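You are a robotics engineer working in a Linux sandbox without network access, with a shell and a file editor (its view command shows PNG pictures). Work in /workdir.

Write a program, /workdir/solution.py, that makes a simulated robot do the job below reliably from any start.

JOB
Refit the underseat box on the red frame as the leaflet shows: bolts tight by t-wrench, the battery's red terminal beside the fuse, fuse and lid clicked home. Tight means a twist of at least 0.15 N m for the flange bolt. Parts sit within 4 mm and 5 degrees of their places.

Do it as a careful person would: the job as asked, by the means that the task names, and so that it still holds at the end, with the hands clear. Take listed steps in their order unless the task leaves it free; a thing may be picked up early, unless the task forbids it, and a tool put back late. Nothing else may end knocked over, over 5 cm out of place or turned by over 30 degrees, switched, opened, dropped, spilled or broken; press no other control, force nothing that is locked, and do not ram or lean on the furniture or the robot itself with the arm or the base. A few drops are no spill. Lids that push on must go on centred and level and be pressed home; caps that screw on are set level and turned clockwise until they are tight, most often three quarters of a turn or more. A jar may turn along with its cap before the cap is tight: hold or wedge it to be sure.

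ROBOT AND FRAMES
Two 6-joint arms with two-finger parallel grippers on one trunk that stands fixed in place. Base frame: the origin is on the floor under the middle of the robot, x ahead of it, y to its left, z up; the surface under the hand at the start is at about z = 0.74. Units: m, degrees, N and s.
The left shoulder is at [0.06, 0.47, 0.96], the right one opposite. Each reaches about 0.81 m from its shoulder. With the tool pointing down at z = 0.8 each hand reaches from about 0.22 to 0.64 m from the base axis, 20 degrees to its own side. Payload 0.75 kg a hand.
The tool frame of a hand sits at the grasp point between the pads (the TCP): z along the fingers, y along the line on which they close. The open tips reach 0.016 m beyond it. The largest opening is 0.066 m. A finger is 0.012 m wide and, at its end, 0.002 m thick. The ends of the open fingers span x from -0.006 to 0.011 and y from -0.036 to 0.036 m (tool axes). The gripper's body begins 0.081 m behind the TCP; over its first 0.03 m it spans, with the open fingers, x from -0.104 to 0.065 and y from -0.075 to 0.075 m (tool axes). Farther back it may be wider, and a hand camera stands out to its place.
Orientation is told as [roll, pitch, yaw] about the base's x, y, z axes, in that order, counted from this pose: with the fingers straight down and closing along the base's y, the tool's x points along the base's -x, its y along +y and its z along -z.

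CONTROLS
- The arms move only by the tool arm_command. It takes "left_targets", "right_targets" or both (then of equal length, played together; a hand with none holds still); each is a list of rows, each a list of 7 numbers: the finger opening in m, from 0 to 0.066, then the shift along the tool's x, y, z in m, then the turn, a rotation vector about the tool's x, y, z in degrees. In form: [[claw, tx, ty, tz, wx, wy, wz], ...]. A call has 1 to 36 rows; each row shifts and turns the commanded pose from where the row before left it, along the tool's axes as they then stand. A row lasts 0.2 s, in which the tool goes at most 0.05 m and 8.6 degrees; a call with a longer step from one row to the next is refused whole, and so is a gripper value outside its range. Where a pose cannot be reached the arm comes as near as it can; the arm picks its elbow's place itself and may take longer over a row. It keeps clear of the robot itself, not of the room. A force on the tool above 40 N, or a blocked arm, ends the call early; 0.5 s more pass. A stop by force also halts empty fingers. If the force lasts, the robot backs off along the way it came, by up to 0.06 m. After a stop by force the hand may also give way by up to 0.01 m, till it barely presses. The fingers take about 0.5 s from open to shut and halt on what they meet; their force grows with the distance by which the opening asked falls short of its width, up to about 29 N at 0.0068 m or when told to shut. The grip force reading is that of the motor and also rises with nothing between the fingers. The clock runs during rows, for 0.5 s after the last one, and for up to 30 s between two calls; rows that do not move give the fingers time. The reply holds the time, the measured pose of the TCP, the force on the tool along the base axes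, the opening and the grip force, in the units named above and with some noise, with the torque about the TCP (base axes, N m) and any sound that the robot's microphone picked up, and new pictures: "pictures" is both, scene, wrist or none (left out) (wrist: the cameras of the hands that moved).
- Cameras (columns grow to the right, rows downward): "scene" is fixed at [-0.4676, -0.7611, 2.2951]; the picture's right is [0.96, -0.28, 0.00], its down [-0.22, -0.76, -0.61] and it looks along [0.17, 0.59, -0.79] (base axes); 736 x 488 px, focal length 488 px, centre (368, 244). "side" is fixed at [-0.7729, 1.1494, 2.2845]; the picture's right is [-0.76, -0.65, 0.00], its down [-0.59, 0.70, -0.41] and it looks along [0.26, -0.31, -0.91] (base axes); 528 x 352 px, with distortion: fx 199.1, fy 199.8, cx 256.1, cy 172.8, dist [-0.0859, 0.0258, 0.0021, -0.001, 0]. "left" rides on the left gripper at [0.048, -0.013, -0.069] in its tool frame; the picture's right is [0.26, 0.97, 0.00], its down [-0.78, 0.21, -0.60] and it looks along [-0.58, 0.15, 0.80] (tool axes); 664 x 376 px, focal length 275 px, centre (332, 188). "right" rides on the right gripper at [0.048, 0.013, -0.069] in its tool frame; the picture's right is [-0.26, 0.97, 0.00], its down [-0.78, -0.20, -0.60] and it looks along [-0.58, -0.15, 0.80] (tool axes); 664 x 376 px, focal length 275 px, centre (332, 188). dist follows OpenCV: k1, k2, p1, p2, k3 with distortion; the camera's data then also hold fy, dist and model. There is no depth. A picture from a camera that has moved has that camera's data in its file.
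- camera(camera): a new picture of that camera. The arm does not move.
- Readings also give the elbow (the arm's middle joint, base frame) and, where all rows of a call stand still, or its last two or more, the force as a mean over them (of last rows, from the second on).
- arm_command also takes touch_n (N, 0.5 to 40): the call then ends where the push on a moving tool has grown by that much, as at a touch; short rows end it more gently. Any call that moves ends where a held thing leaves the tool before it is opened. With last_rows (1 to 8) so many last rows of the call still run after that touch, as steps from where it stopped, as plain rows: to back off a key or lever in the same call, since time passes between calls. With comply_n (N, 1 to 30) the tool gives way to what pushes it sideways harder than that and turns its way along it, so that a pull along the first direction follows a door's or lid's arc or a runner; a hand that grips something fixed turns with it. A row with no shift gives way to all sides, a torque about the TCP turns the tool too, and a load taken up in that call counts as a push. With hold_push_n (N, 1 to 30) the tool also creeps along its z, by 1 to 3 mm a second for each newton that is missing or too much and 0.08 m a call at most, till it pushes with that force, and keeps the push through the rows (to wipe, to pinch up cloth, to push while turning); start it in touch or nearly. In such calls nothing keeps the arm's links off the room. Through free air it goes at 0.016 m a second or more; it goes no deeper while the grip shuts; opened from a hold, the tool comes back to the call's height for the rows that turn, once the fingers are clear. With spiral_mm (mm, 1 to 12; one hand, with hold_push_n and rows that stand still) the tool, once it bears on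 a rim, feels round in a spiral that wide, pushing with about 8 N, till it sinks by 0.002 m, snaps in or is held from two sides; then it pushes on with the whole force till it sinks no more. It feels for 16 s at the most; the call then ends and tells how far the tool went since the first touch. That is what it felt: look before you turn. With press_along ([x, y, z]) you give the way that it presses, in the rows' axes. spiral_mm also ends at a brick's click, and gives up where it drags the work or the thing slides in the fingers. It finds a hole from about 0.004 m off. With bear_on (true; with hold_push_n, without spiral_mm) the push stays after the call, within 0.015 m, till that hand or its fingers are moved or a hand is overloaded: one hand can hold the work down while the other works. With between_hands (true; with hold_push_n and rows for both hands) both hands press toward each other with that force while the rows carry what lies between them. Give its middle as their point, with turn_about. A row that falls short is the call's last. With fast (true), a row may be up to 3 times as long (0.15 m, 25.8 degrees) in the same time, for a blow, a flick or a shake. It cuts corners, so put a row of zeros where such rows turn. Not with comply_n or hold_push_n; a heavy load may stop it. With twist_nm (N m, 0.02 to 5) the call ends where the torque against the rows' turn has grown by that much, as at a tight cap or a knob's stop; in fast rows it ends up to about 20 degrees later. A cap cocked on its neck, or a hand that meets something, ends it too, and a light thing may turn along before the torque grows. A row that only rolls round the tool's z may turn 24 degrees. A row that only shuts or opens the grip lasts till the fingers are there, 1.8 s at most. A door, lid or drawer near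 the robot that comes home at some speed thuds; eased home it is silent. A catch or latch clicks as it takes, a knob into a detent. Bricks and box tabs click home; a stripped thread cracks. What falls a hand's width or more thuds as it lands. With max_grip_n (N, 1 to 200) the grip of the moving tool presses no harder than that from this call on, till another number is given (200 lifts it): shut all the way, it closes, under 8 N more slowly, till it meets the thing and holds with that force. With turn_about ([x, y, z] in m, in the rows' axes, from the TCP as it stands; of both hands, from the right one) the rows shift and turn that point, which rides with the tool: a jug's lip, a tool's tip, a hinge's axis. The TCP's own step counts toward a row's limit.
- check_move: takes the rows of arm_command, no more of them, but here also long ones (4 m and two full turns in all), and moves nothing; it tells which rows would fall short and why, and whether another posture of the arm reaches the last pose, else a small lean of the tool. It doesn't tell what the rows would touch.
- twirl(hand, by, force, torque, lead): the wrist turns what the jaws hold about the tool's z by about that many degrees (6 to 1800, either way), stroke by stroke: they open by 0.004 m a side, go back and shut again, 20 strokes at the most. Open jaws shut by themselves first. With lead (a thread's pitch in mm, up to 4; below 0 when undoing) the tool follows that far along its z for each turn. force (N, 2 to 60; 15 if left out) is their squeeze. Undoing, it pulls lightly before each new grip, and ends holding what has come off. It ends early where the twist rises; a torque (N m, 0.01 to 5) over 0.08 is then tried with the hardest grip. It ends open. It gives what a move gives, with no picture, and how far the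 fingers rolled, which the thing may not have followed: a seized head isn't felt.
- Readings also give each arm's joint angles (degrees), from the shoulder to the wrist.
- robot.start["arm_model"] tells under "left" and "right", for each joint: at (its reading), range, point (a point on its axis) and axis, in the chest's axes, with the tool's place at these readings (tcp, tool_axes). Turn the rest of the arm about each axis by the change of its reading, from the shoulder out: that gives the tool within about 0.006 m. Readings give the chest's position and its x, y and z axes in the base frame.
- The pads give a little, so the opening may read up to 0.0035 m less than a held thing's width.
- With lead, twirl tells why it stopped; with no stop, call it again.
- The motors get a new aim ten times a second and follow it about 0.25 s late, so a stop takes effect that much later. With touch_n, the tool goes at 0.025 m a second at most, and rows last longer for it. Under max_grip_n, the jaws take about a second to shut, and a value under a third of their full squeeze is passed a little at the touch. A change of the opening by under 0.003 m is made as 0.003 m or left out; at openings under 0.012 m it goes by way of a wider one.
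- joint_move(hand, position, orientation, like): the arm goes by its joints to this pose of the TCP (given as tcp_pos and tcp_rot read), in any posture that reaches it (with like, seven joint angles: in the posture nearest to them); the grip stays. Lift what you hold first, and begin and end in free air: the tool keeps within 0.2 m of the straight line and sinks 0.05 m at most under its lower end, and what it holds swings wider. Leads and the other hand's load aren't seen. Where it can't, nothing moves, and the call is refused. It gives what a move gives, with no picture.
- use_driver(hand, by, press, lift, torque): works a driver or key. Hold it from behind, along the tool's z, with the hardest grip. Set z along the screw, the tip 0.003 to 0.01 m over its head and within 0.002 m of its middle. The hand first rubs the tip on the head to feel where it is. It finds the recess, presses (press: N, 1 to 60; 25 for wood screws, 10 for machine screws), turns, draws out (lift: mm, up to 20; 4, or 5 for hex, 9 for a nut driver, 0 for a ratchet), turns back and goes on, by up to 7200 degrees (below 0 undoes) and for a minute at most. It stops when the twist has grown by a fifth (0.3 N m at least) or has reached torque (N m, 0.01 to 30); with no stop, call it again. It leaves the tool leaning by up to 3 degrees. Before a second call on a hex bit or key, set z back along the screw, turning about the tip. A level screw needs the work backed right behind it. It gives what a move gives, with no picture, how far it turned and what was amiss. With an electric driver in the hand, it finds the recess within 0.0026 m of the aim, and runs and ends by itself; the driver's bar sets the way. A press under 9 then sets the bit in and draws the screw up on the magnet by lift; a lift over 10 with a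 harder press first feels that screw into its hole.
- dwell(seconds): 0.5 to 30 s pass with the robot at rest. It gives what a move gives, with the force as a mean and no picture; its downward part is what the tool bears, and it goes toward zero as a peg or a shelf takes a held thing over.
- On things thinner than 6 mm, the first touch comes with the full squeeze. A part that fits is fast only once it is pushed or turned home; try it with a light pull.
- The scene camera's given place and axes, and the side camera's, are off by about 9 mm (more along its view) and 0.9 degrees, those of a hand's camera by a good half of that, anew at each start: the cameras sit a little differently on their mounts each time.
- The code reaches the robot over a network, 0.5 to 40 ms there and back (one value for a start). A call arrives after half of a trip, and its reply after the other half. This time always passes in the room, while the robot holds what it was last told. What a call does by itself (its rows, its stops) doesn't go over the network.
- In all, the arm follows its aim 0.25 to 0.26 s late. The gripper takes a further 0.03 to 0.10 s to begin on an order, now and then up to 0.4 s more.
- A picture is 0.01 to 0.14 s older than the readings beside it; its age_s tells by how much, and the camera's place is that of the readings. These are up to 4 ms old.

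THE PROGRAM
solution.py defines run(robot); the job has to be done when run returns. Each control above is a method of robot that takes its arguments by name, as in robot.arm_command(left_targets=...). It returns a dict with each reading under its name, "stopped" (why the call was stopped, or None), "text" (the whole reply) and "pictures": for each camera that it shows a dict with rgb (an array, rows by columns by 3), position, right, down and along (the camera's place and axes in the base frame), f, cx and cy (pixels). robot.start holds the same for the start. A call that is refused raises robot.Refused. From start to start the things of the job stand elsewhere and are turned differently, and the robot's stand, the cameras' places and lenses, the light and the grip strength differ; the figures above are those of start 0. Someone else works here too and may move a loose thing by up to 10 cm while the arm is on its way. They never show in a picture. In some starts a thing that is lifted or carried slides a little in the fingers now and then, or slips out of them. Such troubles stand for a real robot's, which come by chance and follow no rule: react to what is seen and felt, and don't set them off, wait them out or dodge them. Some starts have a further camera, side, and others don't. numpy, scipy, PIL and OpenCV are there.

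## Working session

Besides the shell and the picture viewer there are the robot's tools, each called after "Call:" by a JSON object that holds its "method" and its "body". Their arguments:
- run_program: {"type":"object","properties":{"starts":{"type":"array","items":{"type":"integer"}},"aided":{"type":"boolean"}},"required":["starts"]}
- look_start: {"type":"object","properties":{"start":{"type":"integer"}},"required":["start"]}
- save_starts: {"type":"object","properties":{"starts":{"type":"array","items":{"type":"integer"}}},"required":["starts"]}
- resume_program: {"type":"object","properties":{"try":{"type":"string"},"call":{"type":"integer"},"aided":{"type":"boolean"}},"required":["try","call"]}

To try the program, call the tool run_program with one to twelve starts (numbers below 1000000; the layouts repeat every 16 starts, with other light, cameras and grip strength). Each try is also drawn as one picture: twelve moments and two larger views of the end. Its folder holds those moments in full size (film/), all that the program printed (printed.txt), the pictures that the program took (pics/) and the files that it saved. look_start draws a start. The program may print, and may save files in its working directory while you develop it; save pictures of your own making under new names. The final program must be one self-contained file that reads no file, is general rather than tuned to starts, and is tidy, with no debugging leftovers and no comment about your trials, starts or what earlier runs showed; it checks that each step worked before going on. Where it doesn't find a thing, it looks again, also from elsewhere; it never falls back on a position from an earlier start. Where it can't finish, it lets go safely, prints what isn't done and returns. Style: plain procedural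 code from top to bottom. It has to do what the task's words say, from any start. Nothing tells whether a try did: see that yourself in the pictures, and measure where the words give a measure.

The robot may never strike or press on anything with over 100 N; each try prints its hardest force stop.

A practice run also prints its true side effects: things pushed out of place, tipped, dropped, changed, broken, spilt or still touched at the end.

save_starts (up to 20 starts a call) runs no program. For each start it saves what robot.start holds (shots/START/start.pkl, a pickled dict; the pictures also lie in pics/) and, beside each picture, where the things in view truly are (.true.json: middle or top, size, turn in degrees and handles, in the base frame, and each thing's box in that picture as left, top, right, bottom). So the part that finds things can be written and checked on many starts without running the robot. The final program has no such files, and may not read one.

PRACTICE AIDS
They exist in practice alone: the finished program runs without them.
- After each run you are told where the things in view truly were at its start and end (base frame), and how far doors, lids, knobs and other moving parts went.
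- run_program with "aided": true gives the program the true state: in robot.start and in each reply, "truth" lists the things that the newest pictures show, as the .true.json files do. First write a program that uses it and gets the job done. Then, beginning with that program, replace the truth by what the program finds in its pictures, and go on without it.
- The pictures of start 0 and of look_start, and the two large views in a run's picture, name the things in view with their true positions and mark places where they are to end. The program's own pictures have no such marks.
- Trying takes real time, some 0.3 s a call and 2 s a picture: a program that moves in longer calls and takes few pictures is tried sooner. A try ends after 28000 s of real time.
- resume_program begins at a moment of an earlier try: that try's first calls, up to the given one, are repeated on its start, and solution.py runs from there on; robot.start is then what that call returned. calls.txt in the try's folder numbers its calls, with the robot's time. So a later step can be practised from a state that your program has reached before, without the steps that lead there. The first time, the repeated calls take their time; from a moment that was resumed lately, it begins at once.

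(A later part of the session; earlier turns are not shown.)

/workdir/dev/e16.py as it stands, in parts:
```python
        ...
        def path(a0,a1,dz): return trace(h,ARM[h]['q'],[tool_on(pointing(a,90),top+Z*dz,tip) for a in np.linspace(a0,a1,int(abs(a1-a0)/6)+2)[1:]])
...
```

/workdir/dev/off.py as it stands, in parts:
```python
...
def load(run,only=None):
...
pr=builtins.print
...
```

Call:
{"method": "run_program", "body": {"starts": [8,9,14,0,1,5,6,4], "aided": true}}

```text
start 8: the program ran to its end; ended at 3136 s after 1481 calls; force stops 0; side effects: none; picture: runs/062_start8/film.png
truly, at the start (base frame, m): underseat box middle [0.5, -0.385, 0.795], turned -77.0 degrees; slim battery middle [0.521, 0.267, 0.787], turned -153.0 degrees; flange bolt middle [0.414, 0.345, 0.747], turned 56.0 degrees; fuse block middle [0.419, 0.27, 0.748], turned 106.0 degrees; battery lid middle [0.546, 0.447, 0.749], turned 146.0 degrees; short t-wrench middle [0.345, 0.49, 0.83], turned 0.0 degrees
truly, at the end (base frame, m): underseat box middle [0.445, 0.0, 0.809], turned -90.0 degrees; slim battery middle [0.445, 0.112, 0.805], turned -90.0 degrees; flange bolt middle [0.36, -0.182, 0.863], turned 75.0 degrees; flange bolt middle [0.395, 0.182, 0.863], turned 60.0 degrees; battery lid middle [0.444, 0.107, 0.864], turned -91.0 degrees; short t-wrench middle [0.344, 0.489, 0.83], turned -106.0 degrees; coolant bottle middle [0.332, -0.707, 1.059], turned 176.0 degrees; lid middle [0.332, -0.707, 1.163], turned 176.0 degrees; lid middle [0.193, -0.711, 1.121], turned 177.0 degrees; spray can middle [0.193, -0.711, 1.037], turned 177.0 degrees; motor oil bottle middle [0.044, -0.705, 1.059], turned -180.0 degrees; lid middle [0.044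, -0.705, 1.163], turned -180.0 degrees
Done.
RESULT t 3135.9 cpu 326 calls 1481 pics 398 troubles []

start 9: the program ran to its end; ended at 2017 s after 925 calls; force stops 0; side effects: none; picture: runs/062_start9/film.png
truly, at the start (base frame, m): underseat box middle [0.579, -0.433, 0.795], turned -178.0 degrees; slim battery middle [0.536, 0.149, 0.787], turned -97.0 degrees; flange bolt middle [0.321, 0.325, 0.75], turned 29.0 degrees; flange bolt middle [0.331, 0.22, 0.746], turned -38.0 degrees; flange bolt middle [0.418, 0.211, 0.747], turned 86.0 degrees; flange bolt middle [0.309, 0.125, 0.747], turned -130.0 degrees; fuse block middle [0.465, 0.394, 0.748], turned 80.0 degrees; battery lid middle [0.445, 0.286, 0.749], turned -90.0 degrees; short t-wrench middle [0.295, 0.39, 0.83], turned 0.0 degrees; leaflet middle [0.713, 0.119, 0.873], turned -90.0 degrees
truly, at the end (base frame, m): underseat box middle [0.395, -0.1, 0.809], turned -90.0 degrees; slim battery middle [0.536, 0.149, 0.787], turned -97.0 degrees; fuse block middle [0.465, 0.394, 0.748], turned 80.0 degrees; battery lid middle [0.445, 0.286, 0.749], turned -90.0 degrees; coolant bottle middle [0.282, -0.807, 1.059], turned 176.0 degrees; lid middle [0.282, -0.807, 1.163], turned 176.0 degrees; lid middle [0.143, -0.811, 1.121], turned 177.0 degrees; spray can middle [0.143, -0.811, 1.037], turned 177.0 degrees
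Not done: tightening bolt 3, tightening bolt 4, the wrench back in its stand, the battery, the fuse, the lid
RESULT t 2017.2 cpu 322 calls 925 pics 261 troubles ['the right hand has no room to turn the wrench', 'the right hand has no room to turn the wrench', 'the right hand has no room to turn the wrench', 'the right hand has no room to turn the wrench', 'the right hand has no room to turn the wrench', 'there is no free way for the left arm', 'there is no free way for the left arm', 'there is no free way for the left arm', 'there is no free way for the left arm', 'there is no free way for the left arm']

start 14: the program ran to its end; ended at 1464 s after 686 calls; force stops 0; side effects: tub wrench is still touched; picture: runs/062_start14/film.png
truly, at the start (base frame, m): underseat box middle [0.531, -0.471, 0.795], turned -7.0 degrees; slim battery middle [0.639, 0.103, 0.787], turned 13.0 degrees; flange bolt middle [0.432, 0.277, 0.747], turned 115.0 degrees; flange bolt middle [0.438, 0.132, 0.746], turned 65.0 degrees; flange bolt middle [0.517, 0.166, 0.747], turned 52.0 degrees; flange bolt middle [0.389, 0.081, 0.747], turned 78.0 degrees; fuse block middle [0.318, 0.099, 0.748], turned 106.0 degrees; battery lid middle [0.61, 0.293, 0.749], turned 139.0 degrees; short t-wrench middle [0.395, 0.34, 0.83], turned 0.0 degrees
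truly, at the end (base frame, m): underseat box middle [0.495, -0.15, 0.809], turned -90.0 degrees; slim battery middle [0.639, 0.103, 0.787], turned 13.0 degrees; flange bolt middle [0.545, 0.032, 0.869], turned 49.0 degrees; flange bolt middle [0.445, 0.032, 0.863], turned 175.0 degrees; flange bolt middle [0.58, -0.332, 0.869], turned 141.0 degrees; flange bolt middle [0.41, -0.332, 0.869], turned -133.0 degrees; fuse block middle [0.318, 0.099, 0.748], turned 106.0 degrees; battery lid middle [0.61, 0.293, 0.749], turned 139.0 degrees; lid middle [0.243, -0.861, 1.121], turned 177.0 degrees; spray can middle [0.243, -0.861, 1.037], turned 177.0 degrees; coolant bottle middle [0.383, -0.856, 1.059], turned 176.0 degrees
Not done: tightening bolt 1, tightening bolt 2, tightening bolt 3, tightening bolt 4, the wrench back in its stand, the battery, the fuse, the lid
RESULT t 1463.6 cpu 204 calls 686 pics 217 troubles ['the fingers missed the wrench', 'the wrench is not seen', 'the wrench is not seen', 'the wrench is not seen', 'the wrench is not seen']

start 0: the program ran to its end; ended at 1143 s after 554 calls; force stops 0; side effects: none; picture: runs/062_start0/film.png
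truly, at the start (base frame, m): underseat box middle [0.55, -0.319, 0.795], turned -29.0 degrees; slim battery middle [0.544, 0.352, 0.787], turned -114.0 degrees; flange bolt middle [0.442, 0.474, 0.747], turned -140.0 degrees; flange bolt middle [0.388, 0.484, 0.755], turned -108.0 degrees; flange bolt middle [0.429, 0.415, 0.747], turned 37.0 degrees; fuse block middle [0.307, 0.223, 0.748], turned -166.0 degrees; battery lid middle [0.597, 0.506, 0.749], turned 169.0 degrees; short t-wrench middle [0.395, 0.54, 0.83], turned 0.0 degrees; leaflet middle [0.794, 0.387, 0.873], turned -88.0 degrees
truly, at the end (base frame, m): underseat box middle [0.495, 0.051, 0.809], turned -90.0 degrees; slim battery middle [0.544, 0.352, 0.787], turned -114.0 degrees; flange bolt middle [0.41, -0.132, 0.869], turned -76.0 degrees; fuse block middle [0.307, 0.223, 0.748], turned -166.0 degrees; battery lid middle [0.597, 0.506, 0.749], turned 169.0 degrees; lid middle [0.243, -0.661, 1.121], turned 177.0 degrees; spray can middle [0.243, -0.661, 1.037], turned 177.0 degrees; coolant bottle middle [0.382, -0.657, 1.059], turned 176.0 degrees; motor oil bottle middle [0.094, -0.655, 1.059], turned -180.0 degrees; short t-wrench middle [0.313, 0.513, 0.75], turned 134.0 degrees; motor oil bottle middle [-0.044, -0.655, 1.059], turned 177.0 degrees
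Not done: tightening bolt 1, tightening bolt 2, tightening bolt 3, tightening bolt 4, the wrench back in its stand, the battery, the fuse, the lid
RESULT t 1143.0 cpu 207 calls 554 pics 186 troubles ['the wrench is not seen', 'the wrench is not seen', 'the wrench is not seen', 'the wrench is not seen', 'the wrench is not seen']

start 1: the program ran to its end; ended at 3205 s after 1470 calls; force stops 0; side effects: none; picture: runs/062_start1/film.png
truly, at the start (base frame, m): underseat box middle [0.561, -0.474, 0.795], turned -5.0 degrees; slim battery middle [0.625, 0.154, 0.787], turned 74.0 degrees; flange bolt middle [0.354, 0.322, 0.747], turned 143.0 degrees; flange bolt middle [0.394, 0.195, 0.749], turned -175.0 degrees; flange bolt middle [0.341, 0.216, 0.747], turned 139.0 degrees; flange bolt middle [0.375, 0.156, 0.747], turned 147.0 degrees; fuse block middle [0.472, 0.202, 0.753], turned 7.0 degrees; battery lid middle [0.589, 0.307, 0.749], turned -94.0 degrees; short t-wrench middle [0.445, 0.39, 0.83], turned 0.0 degrees
truly, at the end (base frame, m): underseat box middle [0.545, -0.1, 0.809], turned -90.0 degrees; slim battery middle [0.546, 0.013, 0.805], turned -90.0 degrees; flange bolt middle [0.595, 0.082, 0.863], turned -29.0 degrees; flange bolt middle [0.46, -0.282, 0.863], turned -4.0 degrees; battery lid middle [0.546, 0.007, 0.864], turned -90.0 degrees; short t-wrench middle [0.444, 0.39, 0.83], turned 72.0 degrees; lid middle [0.293, -0.811, 1.121], turned 177.0 degrees; spray can middle [0.293, -0.811, 1.037], turned 177.0 degrees; motor oil bottle middle [0.144, -0.805, 1.059], turned -180.0 degrees; lid middle [0.144, -0.805, 1.163], turned -180.0 degrees; coolant bottle middle [0.432, -0.807, 1.059], turned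 176.0 degrees; lid middle [0.432, -0.807, 1.163], turned 176.0 degrees
Done.
RESULT t 3205.0 cpu 304 calls 1470 pics 387 troubles ['the fuse does not click home']

start 5: the program ran to its end; ended at 603 s after 229 calls; force stops 1, the hardest at 48 N; side effects: none; picture: runs/062_start5/film.png
truly, at the start (base frame, m): underseat box middle [0.514, -0.381, 0.795], turned -94.0 degrees; slim battery middle [0.719, 0.259, 0.787], turned -122.0 degrees; flange bolt middle [0.482, 0.405, 0.755], turned 114.0 degrees; flange bolt middle [0.531, 0.334, 0.747], turned -146.0 degrees; flange bolt middle [0.401, 0.307, 0.747], turned 124.0 degrees; flange bolt middle [0.452, 0.215, 0.747], turned -144.0 degrees; fuse block middle [0.381, 0.125, 0.748], turned 139.0 degrees; battery lid middle [0.651, 0.385, 0.749], turned -93.0 degrees; short t-wrench middle [0.495, 0.49, 0.83], turned 0.0 degrees
truly, at the end (base frame, m): underseat box middle [0.595, 0.001, 0.809], turned -90.0 degrees; slim battery middle [0.719, 0.259, 0.787], turned -122.0 degrees; battery lid middle [0.651, 0.385, 0.749], turned -93.0 degrees; lid middle [0.343, -0.711, 1.121], turned 177.0 degrees; motor oil bottle middle [0.194, -0.705, 1.059], turned -180.0 degrees; spray can middle [0.343, -0.711, 1.037], turned 177.0 degrees; lid middle [0.194, -0.705, 1.163], turned -180.0 degrees; short t-wrench middle [0.495, 0.49, 0.83], turned 0.0 degrees; coolant bottle middle [0.483, -0.706, 1.059], turned 176.0 degrees; lid middle [0.483, -0.706, 1.163], turned 176.0 degrees; motor oil bottle middle [0.056, -0.705, 1.059], turned 177.0 degrees; lid middle [0.056, -0.705, 1.163], turned 177.0 degrees
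Not done: the box on the frame, lining up the box, starting bolt 1, starting bolt 2, starting bolt 3, starting bolt 4, tightening bolt 1, tightening bolt 2, tightening bolt 3, tightening bolt 4, the wrench back in its stand, the battery, the fuse, the lid
RESULT t 603.3 cpu 175 calls 229 pics 88 troubles ['the right arm was stopped in row 5 (right hand): the force on the tool', 'no hand can bring the box to its place', 'no hand can bring the box to its place', 'no hand can bring the box to its place', 'no hand can bring the box to its place']

start 6: the program ran to its end; ended at 3257 s after 1572 calls; force stops 1, the hardest at 40 N; side effects: none; picture: runs/062_start6/film.png
truly, at the start (base frame, m): underseat box middle [0.494, -0.441, 0.795], turned 26.0 degrees; slim battery middle [0.635, 0.254, 0.787], turned -92.0 degrees; flange bolt middle [0.433, 0.433, 0.755], turned -62.0 degrees; flange bolt middle [0.388, 0.273, 0.749], turned 158.0 degrees; flange bolt middle [0.482, 0.327, 0.747], turned 84.0 degrees; flange bolt middle [0.487, 0.235, 0.747], turned -132.0 degrees; fuse block middle [0.501, 0.393, 0.748], turned -92.0 degrees; battery lid middle [0.625, 0.407, 0.749], turned 93.0 degrees; short t-wrench middle [0.445, 0.49, 0.83], turned 0.0 degrees
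truly, at the end (base frame, m): underseat box middle [0.545, 0.0, 0.809], turned -90.0 degrees; slim battery middle [0.545, 0.112, 0.805], turned -91.0 degrees; flange bolt middle [0.46, -0.182, 0.863], turned 55.0 degrees; fuse block middle [0.493, 0.071, 0.833], turned -92.0 degrees; battery lid middle [0.545, 0.108, 0.864], turned -90.0 degrees; lid middle [0.293, -0.711, 1.121], turned 177.0 degrees; spray can middle [0.293, -0.711, 1.037], turned 177.0 degrees; motor oil bottle middle [0.144, -0.705, 1.059], turned -180.0 degrees; short t-wrench middle [0.445, 0.489, 0.83], turned 95.0 degrees; lid middle [0.144, -0.705, 1.163], turned -180.0 degrees; coolant bottle middle [0.432, -0.707, 1.059], turned 176.0 degrees; lid middle [0.432, -0.707, 1.163], turned 176.0 degrees; motor oil bottle middle [0.006, -0.705, 1.059], turned 177.0 degrees; lid middle [0.006, -0.705, 1.163], turned 177.0 degrees
Done.
RESULT t 3257.2 cpu 327 calls 1572 pics 417 troubles ['the bolt 1 is not where it was', 'the right arm was stopped in row 5 (right hand): the force on the tool']

start 4: the program ran to its end; ended at 3081 s after 1438 calls; force stops 0; side effects: none; picture: runs/062_start4/film.png
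truly, at the start (base frame, m): underseat box middle [0.699, -0.452, 0.795], turned -178.0 degrees; slim battery middle [0.663, 0.227, 0.787], turned -80.0 degrees; flange bolt middle [0.409, 0.264, 0.755], turned 166.0 degrees; flange bolt middle [0.483, 0.251, 0.747], turned -37.0 degrees; flange bolt middle [0.384, 0.184, 0.747], turned 22.0 degrees; fuse block middle [0.352, -0.098, 0.748], turned -123.0 degrees; battery lid middle [0.633, 0.342, 0.749], turned -94.0 degrees; short t-wrench middle [0.445, 0.44, 0.83], turned 0.0 degrees
truly, at the end (base frame, m): underseat box middle [0.545, -0.05, 0.809], turned -90.0 degrees; slim battery middle [0.545, 0.062, 0.805], turned -90.0 degrees; flange bolt middle [0.46, -0.232, 0.863], turned 13.0 degrees; battery lid middle [0.545, 0.057, 0.864], turned -90.0 degrees; short t-wrench middle [0.445, 0.44, 0.83], turned 82.0 degrees; lid middle [0.293, -0.761, 1.121], turned 177.0 degrees; spray can middle [0.293, -0.761, 1.037], turned 177.0 degrees; motor oil bottle middle [0.144, -0.755, 1.059], turned -180.0 degrees; coolant bottle middle [0.432, -0.757, 1.059], turned 176.0 degrees; motor oil bottle middle [0.006, -0.755, 1.059], turned 177.0 degrees
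Done.
RESULT t 3080.9 cpu 351 calls 1438 pics 389 troubles ['there is no free way for the right arm']
```

```bash
cd /workdir; f() { grep -v "settle" runs/062_start$1/debug.txt | cut -c1-230; }; f 14 | sed -n '/== step 7/,$p' | head -90; echo; echo START0; f 0 | sed -n '/== step 7/,$p' | head -50
```

```text
== step 7 tightening bolt 1 call 439 t 970.1 cpu 175 pics 153 11:11:36
   wrench [396.7 340.8 748.1] tilt 0.1 az 40.8 yaw -0.1 0.44 | TRUE off [1.8 0.8 0.1] yaw 0 tilt 0
   stand [396.2 340.8 739.9] tilt 0.0 az 0.0 yaw -0.3
   wrench [396.4 340.6 747.8] tilt 0.1 az 99.0 yaw -0.1 0.53 | TRUE off [ 1.4  0.8 -0.2] yaw 0 tilt 0
   sweep -126.58107124500202 29.418928754997978
   wrench [446.3  31.6 948.7] tilt 0.3 az 177.9 yaw 12.2 0.39 | TRUE off [ 1.8  0.6 -1.3] yaw 13 tilt 0
   watch [-0.4  0.  -0.4] 0.23 [np.float64(0.197)]
   wrench [446.3  33.  903.7] tilt 0.5 az 175.1 yaw 16.6 0.54 | TRUE off [ 1.5  1.1 -1.3] yaw 17 tilt 0
   enter 0 0 0 [-0.   1.3  0.5] tilt 0.1 az 173.9 yaw -0.0 | TRUE off [ 0.6  0.6 -1.9] yaw 17 tilt 1
   wrench [446.2  33.  869.4] tilt 0.5 az 109.0 yaw 17.7 0.58 | TRUE off [ 1.   1.7 -1.6] yaw 17 tilt 0
   wrench [446.2  32.8 873.5] tilt 0.4 az 45.2 yaw 81.2 0.5 | TRUE off [1.6 1.2 2.5] yaw -98 tilt 0
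   stroke 0 117 114 0.0086
   wrench [446.6  32.6 872.9] tilt 0.8 az -93.1 yaw 151.2 0.44 | TRUE off [ 1.5 -0.6  2.8] yaw 151 tilt 0
   stroke 1 110 114 0.0088
   wrench [446.8  33.2 874.5] tilt 1.9 az -101.5 yaw -142.6 0.5 | TRUE off [ 1.3 -1.6  4.4] yaw 39 tilt 0
   stroke 2 114 114 0.0086
   wrench [446.8  32.4 870.2] tilt 0.3 az 110.7 yaw -76.5 0.43 | TRUE off [1.6 0.8 0.2] yaw -76 tilt 0
   stroke 3 114 114 0.0088
   wrench [446.5  33.  873.5] tilt 1.4 az -93.6 yaw -5.1 0.46 | TRUE off [ 1.4 -1.   4.5] yaw 175 tilt 0
   stroke 4 109 114 0.0088
   wrench [446.5  32.4 873.6] tilt 1.9 az -97.5 yaw 62.1 0.46 | TRUE off [ 1.1 -2.4  4.6] yaw 63 tilt 0
   stroke 5 113 114 0.0083
   wrench [446.8  33.1 868. ] tilt 0.1 az 110.7 yaw 129.5 0.43 | TRUE off [ 1.7  1.3 -1. ] yaw -51 tilt 0
   stroke 6 113 114 0.0086
   wrench [446.6  33.1 873.5] tilt 1.9 az -98.4 yaw -161.5 0.49 | TRUE off [ 1.1 -1.6  5.5] yaw -161 tilt 0
   stroke 7 111 114 0.0088
   wrench [447.   33.  873.6] tilt 1.6 az -103.0 yaw -92.8 0.45 | TRUE off [ 1.4 -1.2  5.6] yaw 88 tilt 0
   stroke 8 111 114 0.008
   wrench [446.3  32.4 867.1] tilt 0.1 az 42.6 yaw -15.0 0.47 | TRUE off [ 1.5  0.6 -0.9] yaw -15 tilt 0
   stroke 9 102 114 0.0078
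   wrench [446.6  32.7 872.2] tilt 1.9 az -96.7 yaw 50.8 0.48 | TRUE off [ 1.3 -2.   4.1] yaw -128 tilt 0
   stroke 10 114 114 0.0088
   wrench [446.5  32.3 870.1] tilt 0.5 az -86.3 yaw 122.6 0.42 | TRUE off [ 1.6 -0.5  3.1] yaw 122 tilt 0
   stroke 11 108 114 0.0088
   wrench [446.3  32.  868.9] tilt 0.4 az -87.3 yaw -169.1 0.49 | TRUE off [ 1.3 -0.6  1.9] yaw 11 tilt 0
   stroke 12 112 114 0.0083
   wrench [446.6  32.3 874.1] tilt 0.2 az -114.8 yaw -92.2 0.44 | TRUE off [1.5 0.1 7.1] yaw -92 tilt 0
   stroke 13 103 114 0.0078
   wrench [446.5  31.9 866.8] tilt 0.1 az 41.9 yaw -25.1 0.49 | TRUE off [ 1.5 -0.1  0.8] yaw 154 tilt 0
   stroke 14 113 114 0.0088
   wrench [446.6  32.8 870.5] tilt 1.9 az -98.3 yaw 43.7 0.49 | TRUE off [ 1.2 -1.9  4.5] yaw 45 tilt 0
   stroke 15 111 114 0.0088
   wrench [446.5  32.3 870.4] tilt 0.7 az -105.6 yaw 110.6 0.4 | TRUE off [ 1.3 -0.6  4.4] yaw -70 tilt 0
   stroke 16 113 114 0.0086
   wrench [446.7  32.9 869.2] tilt 1.7 az -98.2 yaw 49.5 0.48 | TRUE off [ 1.3 -1.6  3.2] yaw -130 tilt 0
   stroke 17 61 114 0.0064
   wrench [445.9  31.8 866.6] tilt 0.4 az 6.2 yaw 50.6 0.47 | TRUE off [ 1.5 -0.1  0.6] yaw -130 tilt 0
   wrench [447.2  32.8 939.5] tilt 0.8 az -144.6 yaw -9.6 0.4 | TRUE off [ 1.3  1.1 -1.5] yaw 170 tilt 0
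   watch [-0.8 -0.3 -0.1] 0.26 [np.float64(0.197)]
   wrench [446.3  33.5 897.1] tilt 0.4 az -152.4 yaw -4.5 0.44 | TRUE off [ 0.7  1.2 -0.9] yaw 175 tilt 1
   enter 0 0 0 [ 0.8 -1.4  6.3] tilt 1.1 az 108.0 yaw 0.0 | TRUE off [ 1.3  1.5 -1.5] yaw 175 tilt 2
   wrench [444.2  34.  875.9] tilt 1.9 az -45.4 yaw -4.4 0.46 | TRUE off [ 1.1  1.1 -2.1] yaw 175 tilt 1
   enter -0.6 0 0 [ 0.2 -1.   5.7] tilt 0.9 az 114.1 yaw -0.2 | TRUE off [ 1.7  0.6 -2. ] yaw 175 tilt 2
   wrench [444.8  32.8 877.7] tilt 0.4 az -67.5 yaw -4.5 0.43 | TRUE off [ 2.   0.3 -0.3] yaw 174 tilt 1
   enter -0.3 0 11 [ 0.8 -0.7  6.3] tilt 1.1 az 99.7 yaw 11.0 | TRUE off [ 2.7  0.2 -1.5] yaw -175 tilt 2
   wrench [444.7  33.9 879. ] tilt 0.5 az -65.6 yaw 6.5 0.47 | TRUE off [ 2.   0.3 -1. ] yaw -175 tilt 1
   enter -0.3 0 -11 [ 0.1 -1.3  6.3] tilt 1.0 az 95.9 yaw -10.9 | TRUE off [ 2.  -0.5 -1.5] yaw 163 tilt 2
   wrench [445.6  35.9 876.8] tilt 1.1 az -70.1 yaw -15.5 0.46 | TRUE off [ 1.2  1.5 -2.2] yaw 163 tilt 1
   enter -0.3 0 23 [ 0.  -0.2  4.3] tilt 0.5 az 145.3 yaw 22.8 | TRUE off [ 0.6  1.6 -3.5] yaw -163 tilt 3
   wrench [445.5  33.1 865.2] tilt 1.7 az -162.0 yaw 89.6 0.17 | TRUE off [-1.9  1.3 -7.8] yaw -163 tilt 3
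   wrench [446.1  32.2 861.8] tilt 3.5 az -71.8 yaw 87.9 0.23 | TRUE off [  2.6  -3.6 -11.4] yaw -163 tilt 3
 ['traced', 'tighten', 'lift_wrench', 'grasp_shaft']
Trouble: the fingers missed the wrench
   wrench [445.7  32.2 863.6] tilt 10.4 az 35.8 yaw 88.6 0.12 | TRUE off [ 12.6   9.9 -10.7] yaw -163 tilt 3
   wrench [445.7  32.2 863.6] tilt 10.4 az 35.8 yaw 88.6 0.12 | TRUE off [ 12.6   9.9 -10.7] yaw -163 tilt 3
 ['traced', 'tighten', 'get_wrench', 'see_wrench']
Trouble: the wrench is not seen
   wrench [445.6  34.  868.1] tilt 1.4 az 119.0 yaw 88.0 0.16 | TRUE off [-0.3  4.7 -4.9] yaw -163 tilt 3
   wrench [446.2  33.1 863.5] tilt 2.5 az 140.2 yaw 81.2 0.17 | TRUE off [-1.5  4.4 -9.6] yaw -163 tilt 3
 ['traced', 'tighten', 'get_wrench', 'see_wrench']
Trouble: the wrench is not seen
   wrench [446.8  33.  864.8] tilt 1.0 az -45.8 yaw 83.0 0.14 | TRUE off [ 2.8  0.9 -8.3] yaw -163 tilt 3
   wrench [447.1  34.6 867.3] tilt 8.0 az 54.8 yaw 85.4 0.15 | TRUE off [ 8.7 12.9 -6.5] yaw -163 tilt 3
 ['traced', 'tighten', 'get_wrench', 'see_wrench']
Trouble: the wrench is not seen
   wrench [444.8  32.8 868.5] tilt 9.5 az -144.7 yaw 82.2 0.13 | none
   wrench [446.3  32.3 862.6] tilt 9.2 az 117.2 yaw 82.9 0.14 | none
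 ['traced', 'tighten', 'get_wrench', 'see_wrench']
Trouble: the wrench is not seen
== step -1 end call 684 t 1461.8 cpu 204 pics 217 11:15:47
Not done: tightening bolt 1, tightening bolt 2, tightening bolt 3, tightening bolt 4, the wrench back in its stand, the battery, the fuse, the lid
RESULT t 1463.6 cpu 204 calls 686 pics 217 troubles ['the fingers missed the wrench', 'the wrench is not seen', 'the wrench is not seen', 'the wrench is not seen', 'the wrench is not seen']

START0
== step 7 tightening bolt 1 call 506 t 1045.6 cpu 190 pics 171 11:12:53
   wrench [397.1 539.3 750.7] tilt 0.6 az -80.5 yaw -90.9 0.1 | none
   wrench [396.4 540.3 750.5] tilt 1.9 az -77.4 yaw -90.6 0.1 | none
 ['traced', 'tighten', 'get_wrench', 'see_wrench']
Trouble: the wrench is not seen
   wrench [397.  539.7 744.8] tilt 7.9 az -174.6 yaw 87.6 0.05 | none
   wrench [395.8 539.1 750.3] tilt 12.9 az -136.1 yaw 86.9 0.07 | none
 ['traced', 'tighten', 'get_wrench', 'see_wrench']
Trouble: the wrench is not seen
   wrench [397.2 540.5 750. ] tilt 0.4 az 64.8 yaw 67.5 0.06 | none
   wrench [398.  541.  745.8] tilt 9.7 az 11.8 yaw -91.3 0.1 | none
 ['traced', 'tighten', 'get_wrench', 'see_wrench']
Trouble: the wrench is not seen
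   wrench [399.  539.8 750.8] tilt 7.4 az 120.6 yaw 86.6 0.1 | none
   wrench [396.6 540.4 750.8] tilt 4.6 az 135.5 yaw -91.2 0.11 | none
 ['traced', 'tighten', 'get_wrench', 'see_wrench']
Trouble: the wrench is not seen
   wrench [397.5 540.4 745. ] tilt 1.4 az 115.7 yaw 89.7 0.1 | none
   wrench [396.7 540.2 746. ] tilt 2.9 az -97.5 yaw -89.3 0.12 | none
 ['traced', 'tighten', 'get_wrench', 'see_wrench']
Trouble: the wrench is not seen
== step -1 end call 552 t 1141.1 cpu 207 pics 186 11:13:47
Not done: tightening bolt 1, tightening bolt 2, tightening bolt 3, tightening bolt 4, the wrench back in its stand, the battery, the fuse, the lid
RESULT t 1143.0 cpu 207 calls 554 pics 186 troubles ['the wrench is not seen', 'the wrench is not seen', 'the wrench is not seen', 'the wrench is not seen', 'the wrench is not seen']
```

```bash
cd /workdir; f() { grep -v "settle" runs/062_start$1/debug.txt | cut -c1-230; }; f 5 | sed -n '/== step 1 /,$p' | head -70; echo; echo START9; f 9 | sed -n '/== step 9/,$p' | head -50; for s in 1 6 4; do echo S$s; f $s | grep -B8 -A6 "^Trouble"; done
```

```text
== step 1 the box on the frame call 104 t 235.3 cpu 87 pics 48 11:03:54
   ring [-0.2  0.3  0.3] 0.31
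   ring [ 0.3  0.1 -0.6] 0.34
   see box [ 512.5 -380.1  738.5] tilt 0.4 az -6.3 yaw -93.9 0.49 | TRUE off [-1.1  0.8  0.7] yaw -94 tilt 0
   pre box right [ 407.  -421.5  833.7] tilt 149.8 az 73.5 yaw 82.9 [ 0.3 -0.1 -0. ] 0.58 | TRUE off [-0.9  0.8  0.7] yaw -94 tilt 0
   hold box [ 13.9  -7.4 -10.8] tilt 10.1 az 154.1 yaw 0.9 0.41 0.0034 tilt 10 | TRUE off [ 0.6 -0.   4.4] yaw -93 tilt 10
   hold box [ 22.3  -8.1 -17.2] tilt 13.3 az 151.6 yaw -1.5 0.44 0.0046 tilt 9 | TRUE off [0.6 0.6 2. ] yaw -93 tilt 8
   box at 0.135 [  0.4   0.7 136.6] tilt 0.0 az -170.7 yaw -0.1 strain 11.494992027083901
   hold box [-1.3 -0.2  0.3] tilt 0.3 az 38.8 yaw 0.0 0.49 0.0048 tilt 0 | TRUE off [0.1 1.3 3.6] yaw -90 tilt 1
   box at 0.122 [  0.8  -0.7 123.4] tilt 0.2 az 43.3 yaw -0.1 strain 11.486940913545698
   hold box [ 1.2 -0.3 -1. ] tilt 0.6 az 157.5 yaw -0.1 0.48 0.0048 tilt 0 | TRUE off [0.9 0.8 2.8] yaw -90 tilt 1
   box at 0.075 [-0.6 -0.3 77.2] tilt 0.3 az 32.4 yaw 0.1 strain 11.66181786441548
   hold box [ 0.4  0.2 -0.2] tilt 0.1 az 5.8 yaw -0.1 0.48 0.0048 tilt 0 | TRUE off [-0.3 -0.   2.2] yaw -90 tilt 1
   box at 0.03 [ 0.   2.7 41.2] tilt 0.8 az 11.7 yaw -0.9 strain 11.810812214004924
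   [174 arm_command] stopped in row 5 (right hand): the force on the tool passed its limit at 48 N (the readings are from after the stop); the commanded pose is now the measured one
 ['traced', 'fit_box', 'line', 'follow', 'send']
Trouble: the right arm was stopped in row 5 (right hand): the force on the tool passed its limit at 48 N (the readings are from after the stop); the commanded pose is now the measured one
   put down box [ 405.4 -329.8  740. ] tilt 0.0 az 0.0 yaw 0.0
   see box [597.4  12.5 799.7] tilt 2.3 az -73.2 yaw -90.1 0.08 | none
   found box [594.2   0.9 754.1] tilt 0.7 az -3.0 yaw -90.0 0.49
   see box [594.7   1.1 754.7] tilt 0.5 az 7.2 yaw -90.0 0.52 | TRUE off [0.2 0.1 2.8] yaw -90 tilt 0
 ['traced', 'fit_box', 'fetch', 'plan']
Trouble: no hand can bring the box to its place
   see box [594.3   0.5 754.3] tilt 0.8 az 3.1 yaw -90.2 0.52 | TRUE off [ 0.1 -0.4  2.5] yaw -90 tilt 0
 ['traced', 'fit_box', 'fetch', 'plan']
Trouble: no hand can bring the box to its place
   see box [593.4   1.1 753.9] tilt 0.6 az -7.1 yaw -89.7 0.5 | TRUE off [-1.1 -0.   2.1] yaw -90 tilt 0
 ['traced', 'fit_box', 'fetch', 'plan']
Trouble: no hand can bring the box to its place
   see box [594.5   1.  754.4] tilt 0.7 az 2.9 yaw -89.9 0.52 | TRUE off [0.2 0.  2.6] yaw -90 tilt 0
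 ['traced', 'fit_box', 'fetch', 'plan']
Trouble: no hand can bring the box to its place
== step -1 end call 227 t 601.4 cpu 175 pics 88 11:09:21
Not done: the box on the frame, lining up the box, starting bolt 1, starting bolt 2, starting bolt 3, starting bolt 4, tightening bolt 1, tightening bolt 2, tightening bolt 3, tightening bolt 4, the wrench back in its stand, the b
RESULT t 603.3 cpu 175 calls 229 pics 88 troubles ['the right arm was stopped in row 5 (right hand): the force on the tool', 'no hand can bring the box to its place', 'no hand can bring the box to its place', 'no hand can bring th

START9
== step 9 tightening bolt 3 call 878 t 1873.8 cpu 275 pics 253 11:20:36
   wrench [357.5  -1.4 937.1] tilt 1.6 az 73.1 yaw 92.2 0.35 | TRUE off [-1.9 -0.2 -1. ] yaw 92 tilt 1
   wrench [358.   -2.  940.6] tilt 1.2 az 80.7 yaw 92.2 0.39 | TRUE off [-1.7 -1.3  2.6] yaw 92 tilt 1
 ['traced', 'tighten', 'sweep']
Trouble: the right hand has no room to turn the wrench
 ['traced', 'tighten', 'sweep']
Trouble: the right hand has no room to turn the wrench
 ['traced', 'tighten', 'sweep']
Trouble: the right hand has no room to turn the wrench
 ['traced', 'tighten', 'sweep']
Trouble: the right hand has no room to turn the wrench
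 ['traced', 'tighten', 'sweep']
Trouble: the right hand has no room to turn the wrench
== step 11 the wrench back in its stand call 899 t 1917.2 cpu 278 pics 257 11:20:58
   wrench [360.6   2.4 932.5] tilt 0.5 az -121.5 yaw 92.4 0.39 | TRUE off [-1.8 -0.2 -1.6] yaw 92 tilt 1
   wrench [360.1   2.6 934.7] tilt 0.4 az -21.4 yaw 92.4 0.41 | TRUE off [-1.3  0.4  0.7] yaw 92 tilt 1
 ['traced', 'return_wrench', 'hover', 'go_above', 'travel']
Trouble: there is no free way for the left arm
 ['traced', 'return_wrench', 'hover', 'go_above', 'travel']
Trouble: there is no free way for the left arm
 ['traced', 'return_wrench', 'hover', 'go_above', 'travel']
Trouble: there is no free way for the left arm
 ['traced', 'return_wrench', 'hover', 'go_above', 'travel']
Trouble: there is no free way for the left arm
 ['traced', 'return_wrench', 'hover', 'go_above', 'travel']
Trouble: there is no free way for the left arm
== step -1 end call 919 t 2001.9 cpu 322 pics 261 11:22:16
== step -1 end call 922 t 2007.9 cpu 322 pics 261 11:22:18
Not done: tightening bolt 3, tightening bolt 4, the wrench back in its stand, the battery, the fuse, the lid
RESULT t 2017.2 cpu 322 calls 925 pics 261 troubles ['the right hand has no room to turn the wrench', 'the right hand has no room to turn the wrench', 'the right hand has no room to turn the wrench', 'the right hand has no room to
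S1
   hold fuse [ 3.3  0.3 -0.8] tilt 2.8 az -163.4 yaw -0.1 0.44 0.021 tilt 2 | TRUE off [ 1.9  1.3 -1.9] yaw 61 tilt 1
   hold fuse [-0.3 -0.1  0.1] tilt 3.1 az -2.1 yaw -0.4 0.4 0.021 tilt 3 | TRUE off [ 1.1  2.6 -2. ] yaw 90 tilt 3
   enter 0 0 0 [ 1.6 -0.7  6.5] tilt 0.4 az 146.5 yaw -0.2 | TRUE off [ 1.5  2.7 -2.4] yaw 90 tilt 1
   press 4 [495.5 -26.  815.3] tilt 0.4 az -84.3 yaw 89.1 [3.3, 3.8, 13.2] [-0.25, 0.16, -0.03]
   press 8 [495.4 -26.  815.3] tilt 0.5 az -71.6 yaw 88.8 [-6.7, -4.4, 16.5] [-0.05, 0.05, -0.08]
   press 12 [494.6 -25.3 815.3] tilt 0.5 az -71.5 yaw 88.9 [3.5, 2.8, 26.1] [-0.49, 0.62, 0.06]
   press 16 [495.4 -26.  815.3] tilt 0.5 az -64.2 yaw 88.6 [-5.4, -4.5, 30.4] [-0.26, 0.3, -0.09]
 ['traced', 'fit_fuse', 'press_home']
Trouble: the fuse does not click home
   put down fuse [326.   -2.6 740. ] tilt 0.0 az 0.0 yaw 0.0
   box [545.3 -99.2 752.1] tilt 0.2 az -72.4 yaw -90.1 0.52 | TRUE off [0.3 0.5 0.3] yaw -90 tilt 0
   see fuse [324.9  -1.  740.3] tilt 1.7 az -160.0 yaw 2.4 0.9 | TRUE off [1.4 0.8 0.3] yaw 0 tilt 0
   pre fuse right [325.3  -1.4 780.6] tilt 161.6 az -179.1 yaw 2.6 [-0.7 -0.3 -0. ] 0.38 | TRUE off [0.8 0.5 0.3] yaw 0 tilt 0
   hold fuse [-2.1 -0.2 -0.1] tilt 3.7 az 11.8 yaw 0.8 0.44 0.021 tilt 2 | TRUE off [-0.1  0.7 -0. ] yaw 1 tilt 0
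   hold fuse [-0.3  0.1 -0.3] tilt 1.6 az -154.9 yaw 0.2 0.4 0.0206 tilt 2 | TRUE off [ 0.9  1.7 -1.4] yaw -90 tilt 2
S6
   ring [ 0.5  0.1 -0.8] 0.54
   line up {np.float64(-1.0): array([-0.1, -0.1,  0. ]), np.float64(1.0): array([-0.5, -0.1,  0. ])}
== step 3 starting bolt 1 call 246 t 527.5 cpu 114 pics 94 11:06:58
   ring [-0.9  1.1 -0.5] 0.49
   see bolt 1 [390.2 273.3 748.7] tilt 177.1 az -28.9 yaw -72.0 0.75 | TRUE off [2.2 0.3 0.2] yaw 158 tilt 180
   see battery [636.5 253.5 740.1] tilt 0.2 az 118.9 yaw -92.7 0.49 | TRUE off [ 1.4 -0.4 -3.5] yaw -92 tilt 0
   pre bolt 1 left [398.2 275.  754.6] tilt 152.1 az -165.4 yaw -169.9 [ 0.3 -1.   0. ] 0.02 | TRUE off [ 2.5 -0.7  0.3] yaw 158 tilt 180
 ['traced', 'start_bolt', 'fetch', 'take']
Trouble: the bolt 1 is not where it was
   ring [-0.9  1.2 -0.5] 0.49
   see bolt 1 [400.5 265.  748.8] tilt 176.7 az -1.3 yaw -89.8 0.18 | TRUE off [12.5 -8.   0.3] yaw 158 tilt 180
   speck bolt 1 [436. 343. 767.] [445.1 342.8 769.2] tilt 52.9 az 160.1 yaw 161.6 0.14 | none
   speck bolt 1 [436. 378. 767.] [438.9 384.2 768.5] tilt 106.2 az -90.7 yaw 22.3 0.15 | none
   speck bolt 1 [435. 273. 767.] [440.5 271.5 768.7] tilt 106.8 az 110.1 yaw -132.3 0.13 | none
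   speck bolt 1 [436. 309. 767.] [437.7 309.  767.5] tilt 66.0 az 76.7 yaw 116.3 0.15 | none
--
   pre bolt 4 left [488.5 235.  757.9] tilt 148.9 az -67.0 yaw 113.0 [ 0.1  0.4 -0.1] 0.35 | TRUE off [1.6 0.4 0.2] yaw -132 tilt 106
   put down bolt 4 [332.6  -4.7 747.8] tilt 106.0 az -100.0 yaw 80.0
   see bolt 4 [332.7  -6.4 746.5] tilt 108.3 az -100.2 yaw 19.8 0.53 | TRUE off [ 0.8  1.  -0.4] yaw -165 tilt 106
   pre bolt 4 right [330.7 -17.6 754.7] tilt 126.7 az 79.8 yaw -100.2 [1.3 0.1 0.1] 0.38 | TRUE off [ 2.1  1.1 -0.3] yaw -165 tilt 106
   hold bolt 4 [-0.4 -0.1 -0.9] tilt 3.4 az 175.0 yaw 0.0 0.36 0.0126 tilt 105 | TRUE off [ 1.2  1.8 -0.5] yaw -173 tilt 104
   hold bolt 4 [1.7 0.1 0.4] tilt 1.7 az 163.7 yaw 0.0 0.47 0.0126 tilt 2 | TRUE off [ 0.1  0.8 -1.7] yaw -55 tilt 1
   [532 arm_command] stopped in row 5 (right hand): the force on the tool passed its limit at 40 N (the readings are from after the stop); the commanded pose is now the measured one
 ['traced', 'start_bolt', 'enter', 'line', 'follow', 'send']
Trouble: the right arm was stopped in row 5 (right hand): the force on the tool passed its limit at 40 N (the readings are from after the stop); the commanded pose is now the measured one
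   put down bolt 4 [332.6  -4.7 747.8] tilt 106.0 az -100.0 yaw 80.0
   ring [0.3 0.6 1. ] 0.55
   see bolt 4 [333.1  -6.4 746.7] tilt 104.5 az -101.0 yaw 13.7 0.52 | TRUE off [ 1.2  1.1 -0.1] yaw -168 tilt 106
   pre bolt 4 right [331.1 -17.  755.7] tilt 130.5 az 79.0 yaw -101.0 [0.6 0.2 0.1] 0.36 | TRUE off [ 1.8  1.3 -0. ] yaw -168 tilt 106
   hold bolt 4 [-0.5  0.4 -0.7] tilt 4.4 az -63.0 yaw 0.1 0.4 0.0126 tilt 106 | TRUE off [ 2.2  2.  -0.4] yaw -170 tilt 106
   hold bolt 4 [ 0.3 -0.4 -0.4] tilt 3.6 az 135.1 yaw 0.1 0.48 0.0126 tilt 4 | TRUE off [ 0.9  0.6 -0.7] yaw -56 tilt 3
S4
== step 1 the box on the frame call 115 t 280.4 cpu 97 pics 52 11:04:31
   ring [-0.7  0.9  0.2] 0.32
   ring [-1.  -0.8 -0.3] 0.31
   see box [ 699.3 -452.6  740.4] tilt 0.4 az -103.4 yaw -177.4 0.51 | TRUE off [ 0.3 -1.   2.6] yaw -178 tilt 0
   pre box right [ 672.3 -353.8  835.5] tilt 149.7 az -10.1 yaw -0.7 [-0.4 -0.6  0. ] 0.69 | TRUE off [ 0.  -1.8  2.6] yaw -178 tilt 0
   slid [-0.04 -0.04  0.  ] [ 1.  -7.6 -1.2] tilt 0.7 az -58.1 yaw -1.1 11.389395440608673
   hold box [ -3.4 -11.9 -12.5] tilt 6.9 az 96.2 yaw 3.0 0.57 0.004 tilt 7 | TRUE off [0.8 0.3 2.1] yaw -176 tilt 7
 ['traced', 'fit_box', 'fetch', 'go_above', 'travel']
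Trouble: there is no free way for the right arm
   put down box [ 402.6 -360.5  740. ] tilt 0.0 az 0.0 yaw 180.0
   see box [ 401.2 -361.8  740. ] tilt 0.1 az 155.7 yaw 179.2 0.48 | TRUE off [ 0.1 -0.8  2.2] yaw 179 tilt 0
   pre box right [ 388.9 -261.6  837.6] tilt 169.0 az -30.3 yaw 174.4 [ 0.1 -0.1  0.1] 0.45 | TRUE off [ 0.2 -1.   2.3] yaw 179 tilt 0
   hold box [  1.4 -11.6 -11. ] tilt 7.3 az 91.0 yaw 0.5 0.6 0.004 tilt 7 | TRUE off [-2.  -1.6  3.3] yaw 180 tilt 7
   hold box [-1.  -0.2 -1.2] tilt 0.5 az 143.9 yaw 0.1 0.47 0.0042 tilt 5 | TRUE off [-0.8 -0.1  2.4] yaw -90 tilt 5
   box at 0.135 [  0.1   1.5 135.9] tilt 0.2 az -106.1 yaw 0.1 strain 11.648771725363474
```

```bash
cd /workdir/dev; export OMP_NUM_THREADS=1; cat > ../tmp/j8.py <<'E'
import sys;sys.path.insert(0,'/workdir/dev')
from off import *
V,L=load(sys.argv[1],lambda v:False);last=None
for v in V:
    for t in v.get('truth') or []:
        if t['name']==sys.argv[2]:
            k=(tuple(np.round(t['centre'],3)),round(t['yaw']),round(t['tilt']))
            if k!=last: pr(v['call'],v['hand'],v['t'],k)
            last=k
    if any(t['name']==sys.argv[2] for t in v.get('truth') or []): lastcall=v['call']
E
python ../tmp/j8.py 062_start0 'short t-wrench' | head -20; grep -n "heard\|== step" ../runs/062_start0/debug.txt | head -20; cat ../runs/062_start0/printed.txt | head
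```

```text
7 left 18.5 ((np.float64(0.395), np.float64(0.54), np.float64(0.83)), 0, 0)
249 left 557.2 ((np.float64(0.395), np.float64(0.541), np.float64(0.83)), 2, 1)
277 left 621.1 ((np.float64(0.313), np.float64(0.513), np.float64(0.75)), 134, 94)
1:== step 0 finding the things call 3 t 2.5 cpu 1 pics 0 10:57:17
16:== step 1 the box on the frame call 106 t 251.3 cpu 91 pics 48 11:04:19
37:== step 2 lining up the box call 184 t 424.1 cpu 106 pics 75 11:06:09
48:== step 3 starting bolt 1 call 232 t 510.4 cpu 107 pics 90 11:06:44
67:== step 4 starting bolt 2 call 292 t 640.7 cpu 131 pics 107 11:08:25
81:== step 5 starting bolt 3 call 341 t 722.9 cpu 144 pics 123 11:09:33
99:== step 6 starting bolt 4 call 408 t 863.2 cpu 164 pics 140 11:10:59
127:== step 7 tightening bolt 1 call 506 t 1045.6 cpu 190 pics 171 11:12:53
148:== step -1 end call 552 t 1141.1 cpu 207 pics 186 11:13:47
Not done: tightening bolt 1, tightening bolt 2, tightening bolt 3, tightening bolt 4, the wrench back in its stand, the battery, the fuse, the lid
RESULT t 1143.0 cpu 207 calls 554 pics 186 troubles ['the wrench is not seen', 'the wrench is not seen', 'the wrench is not seen', 'the wrench is not seen', 'the wrench is not seen']
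```

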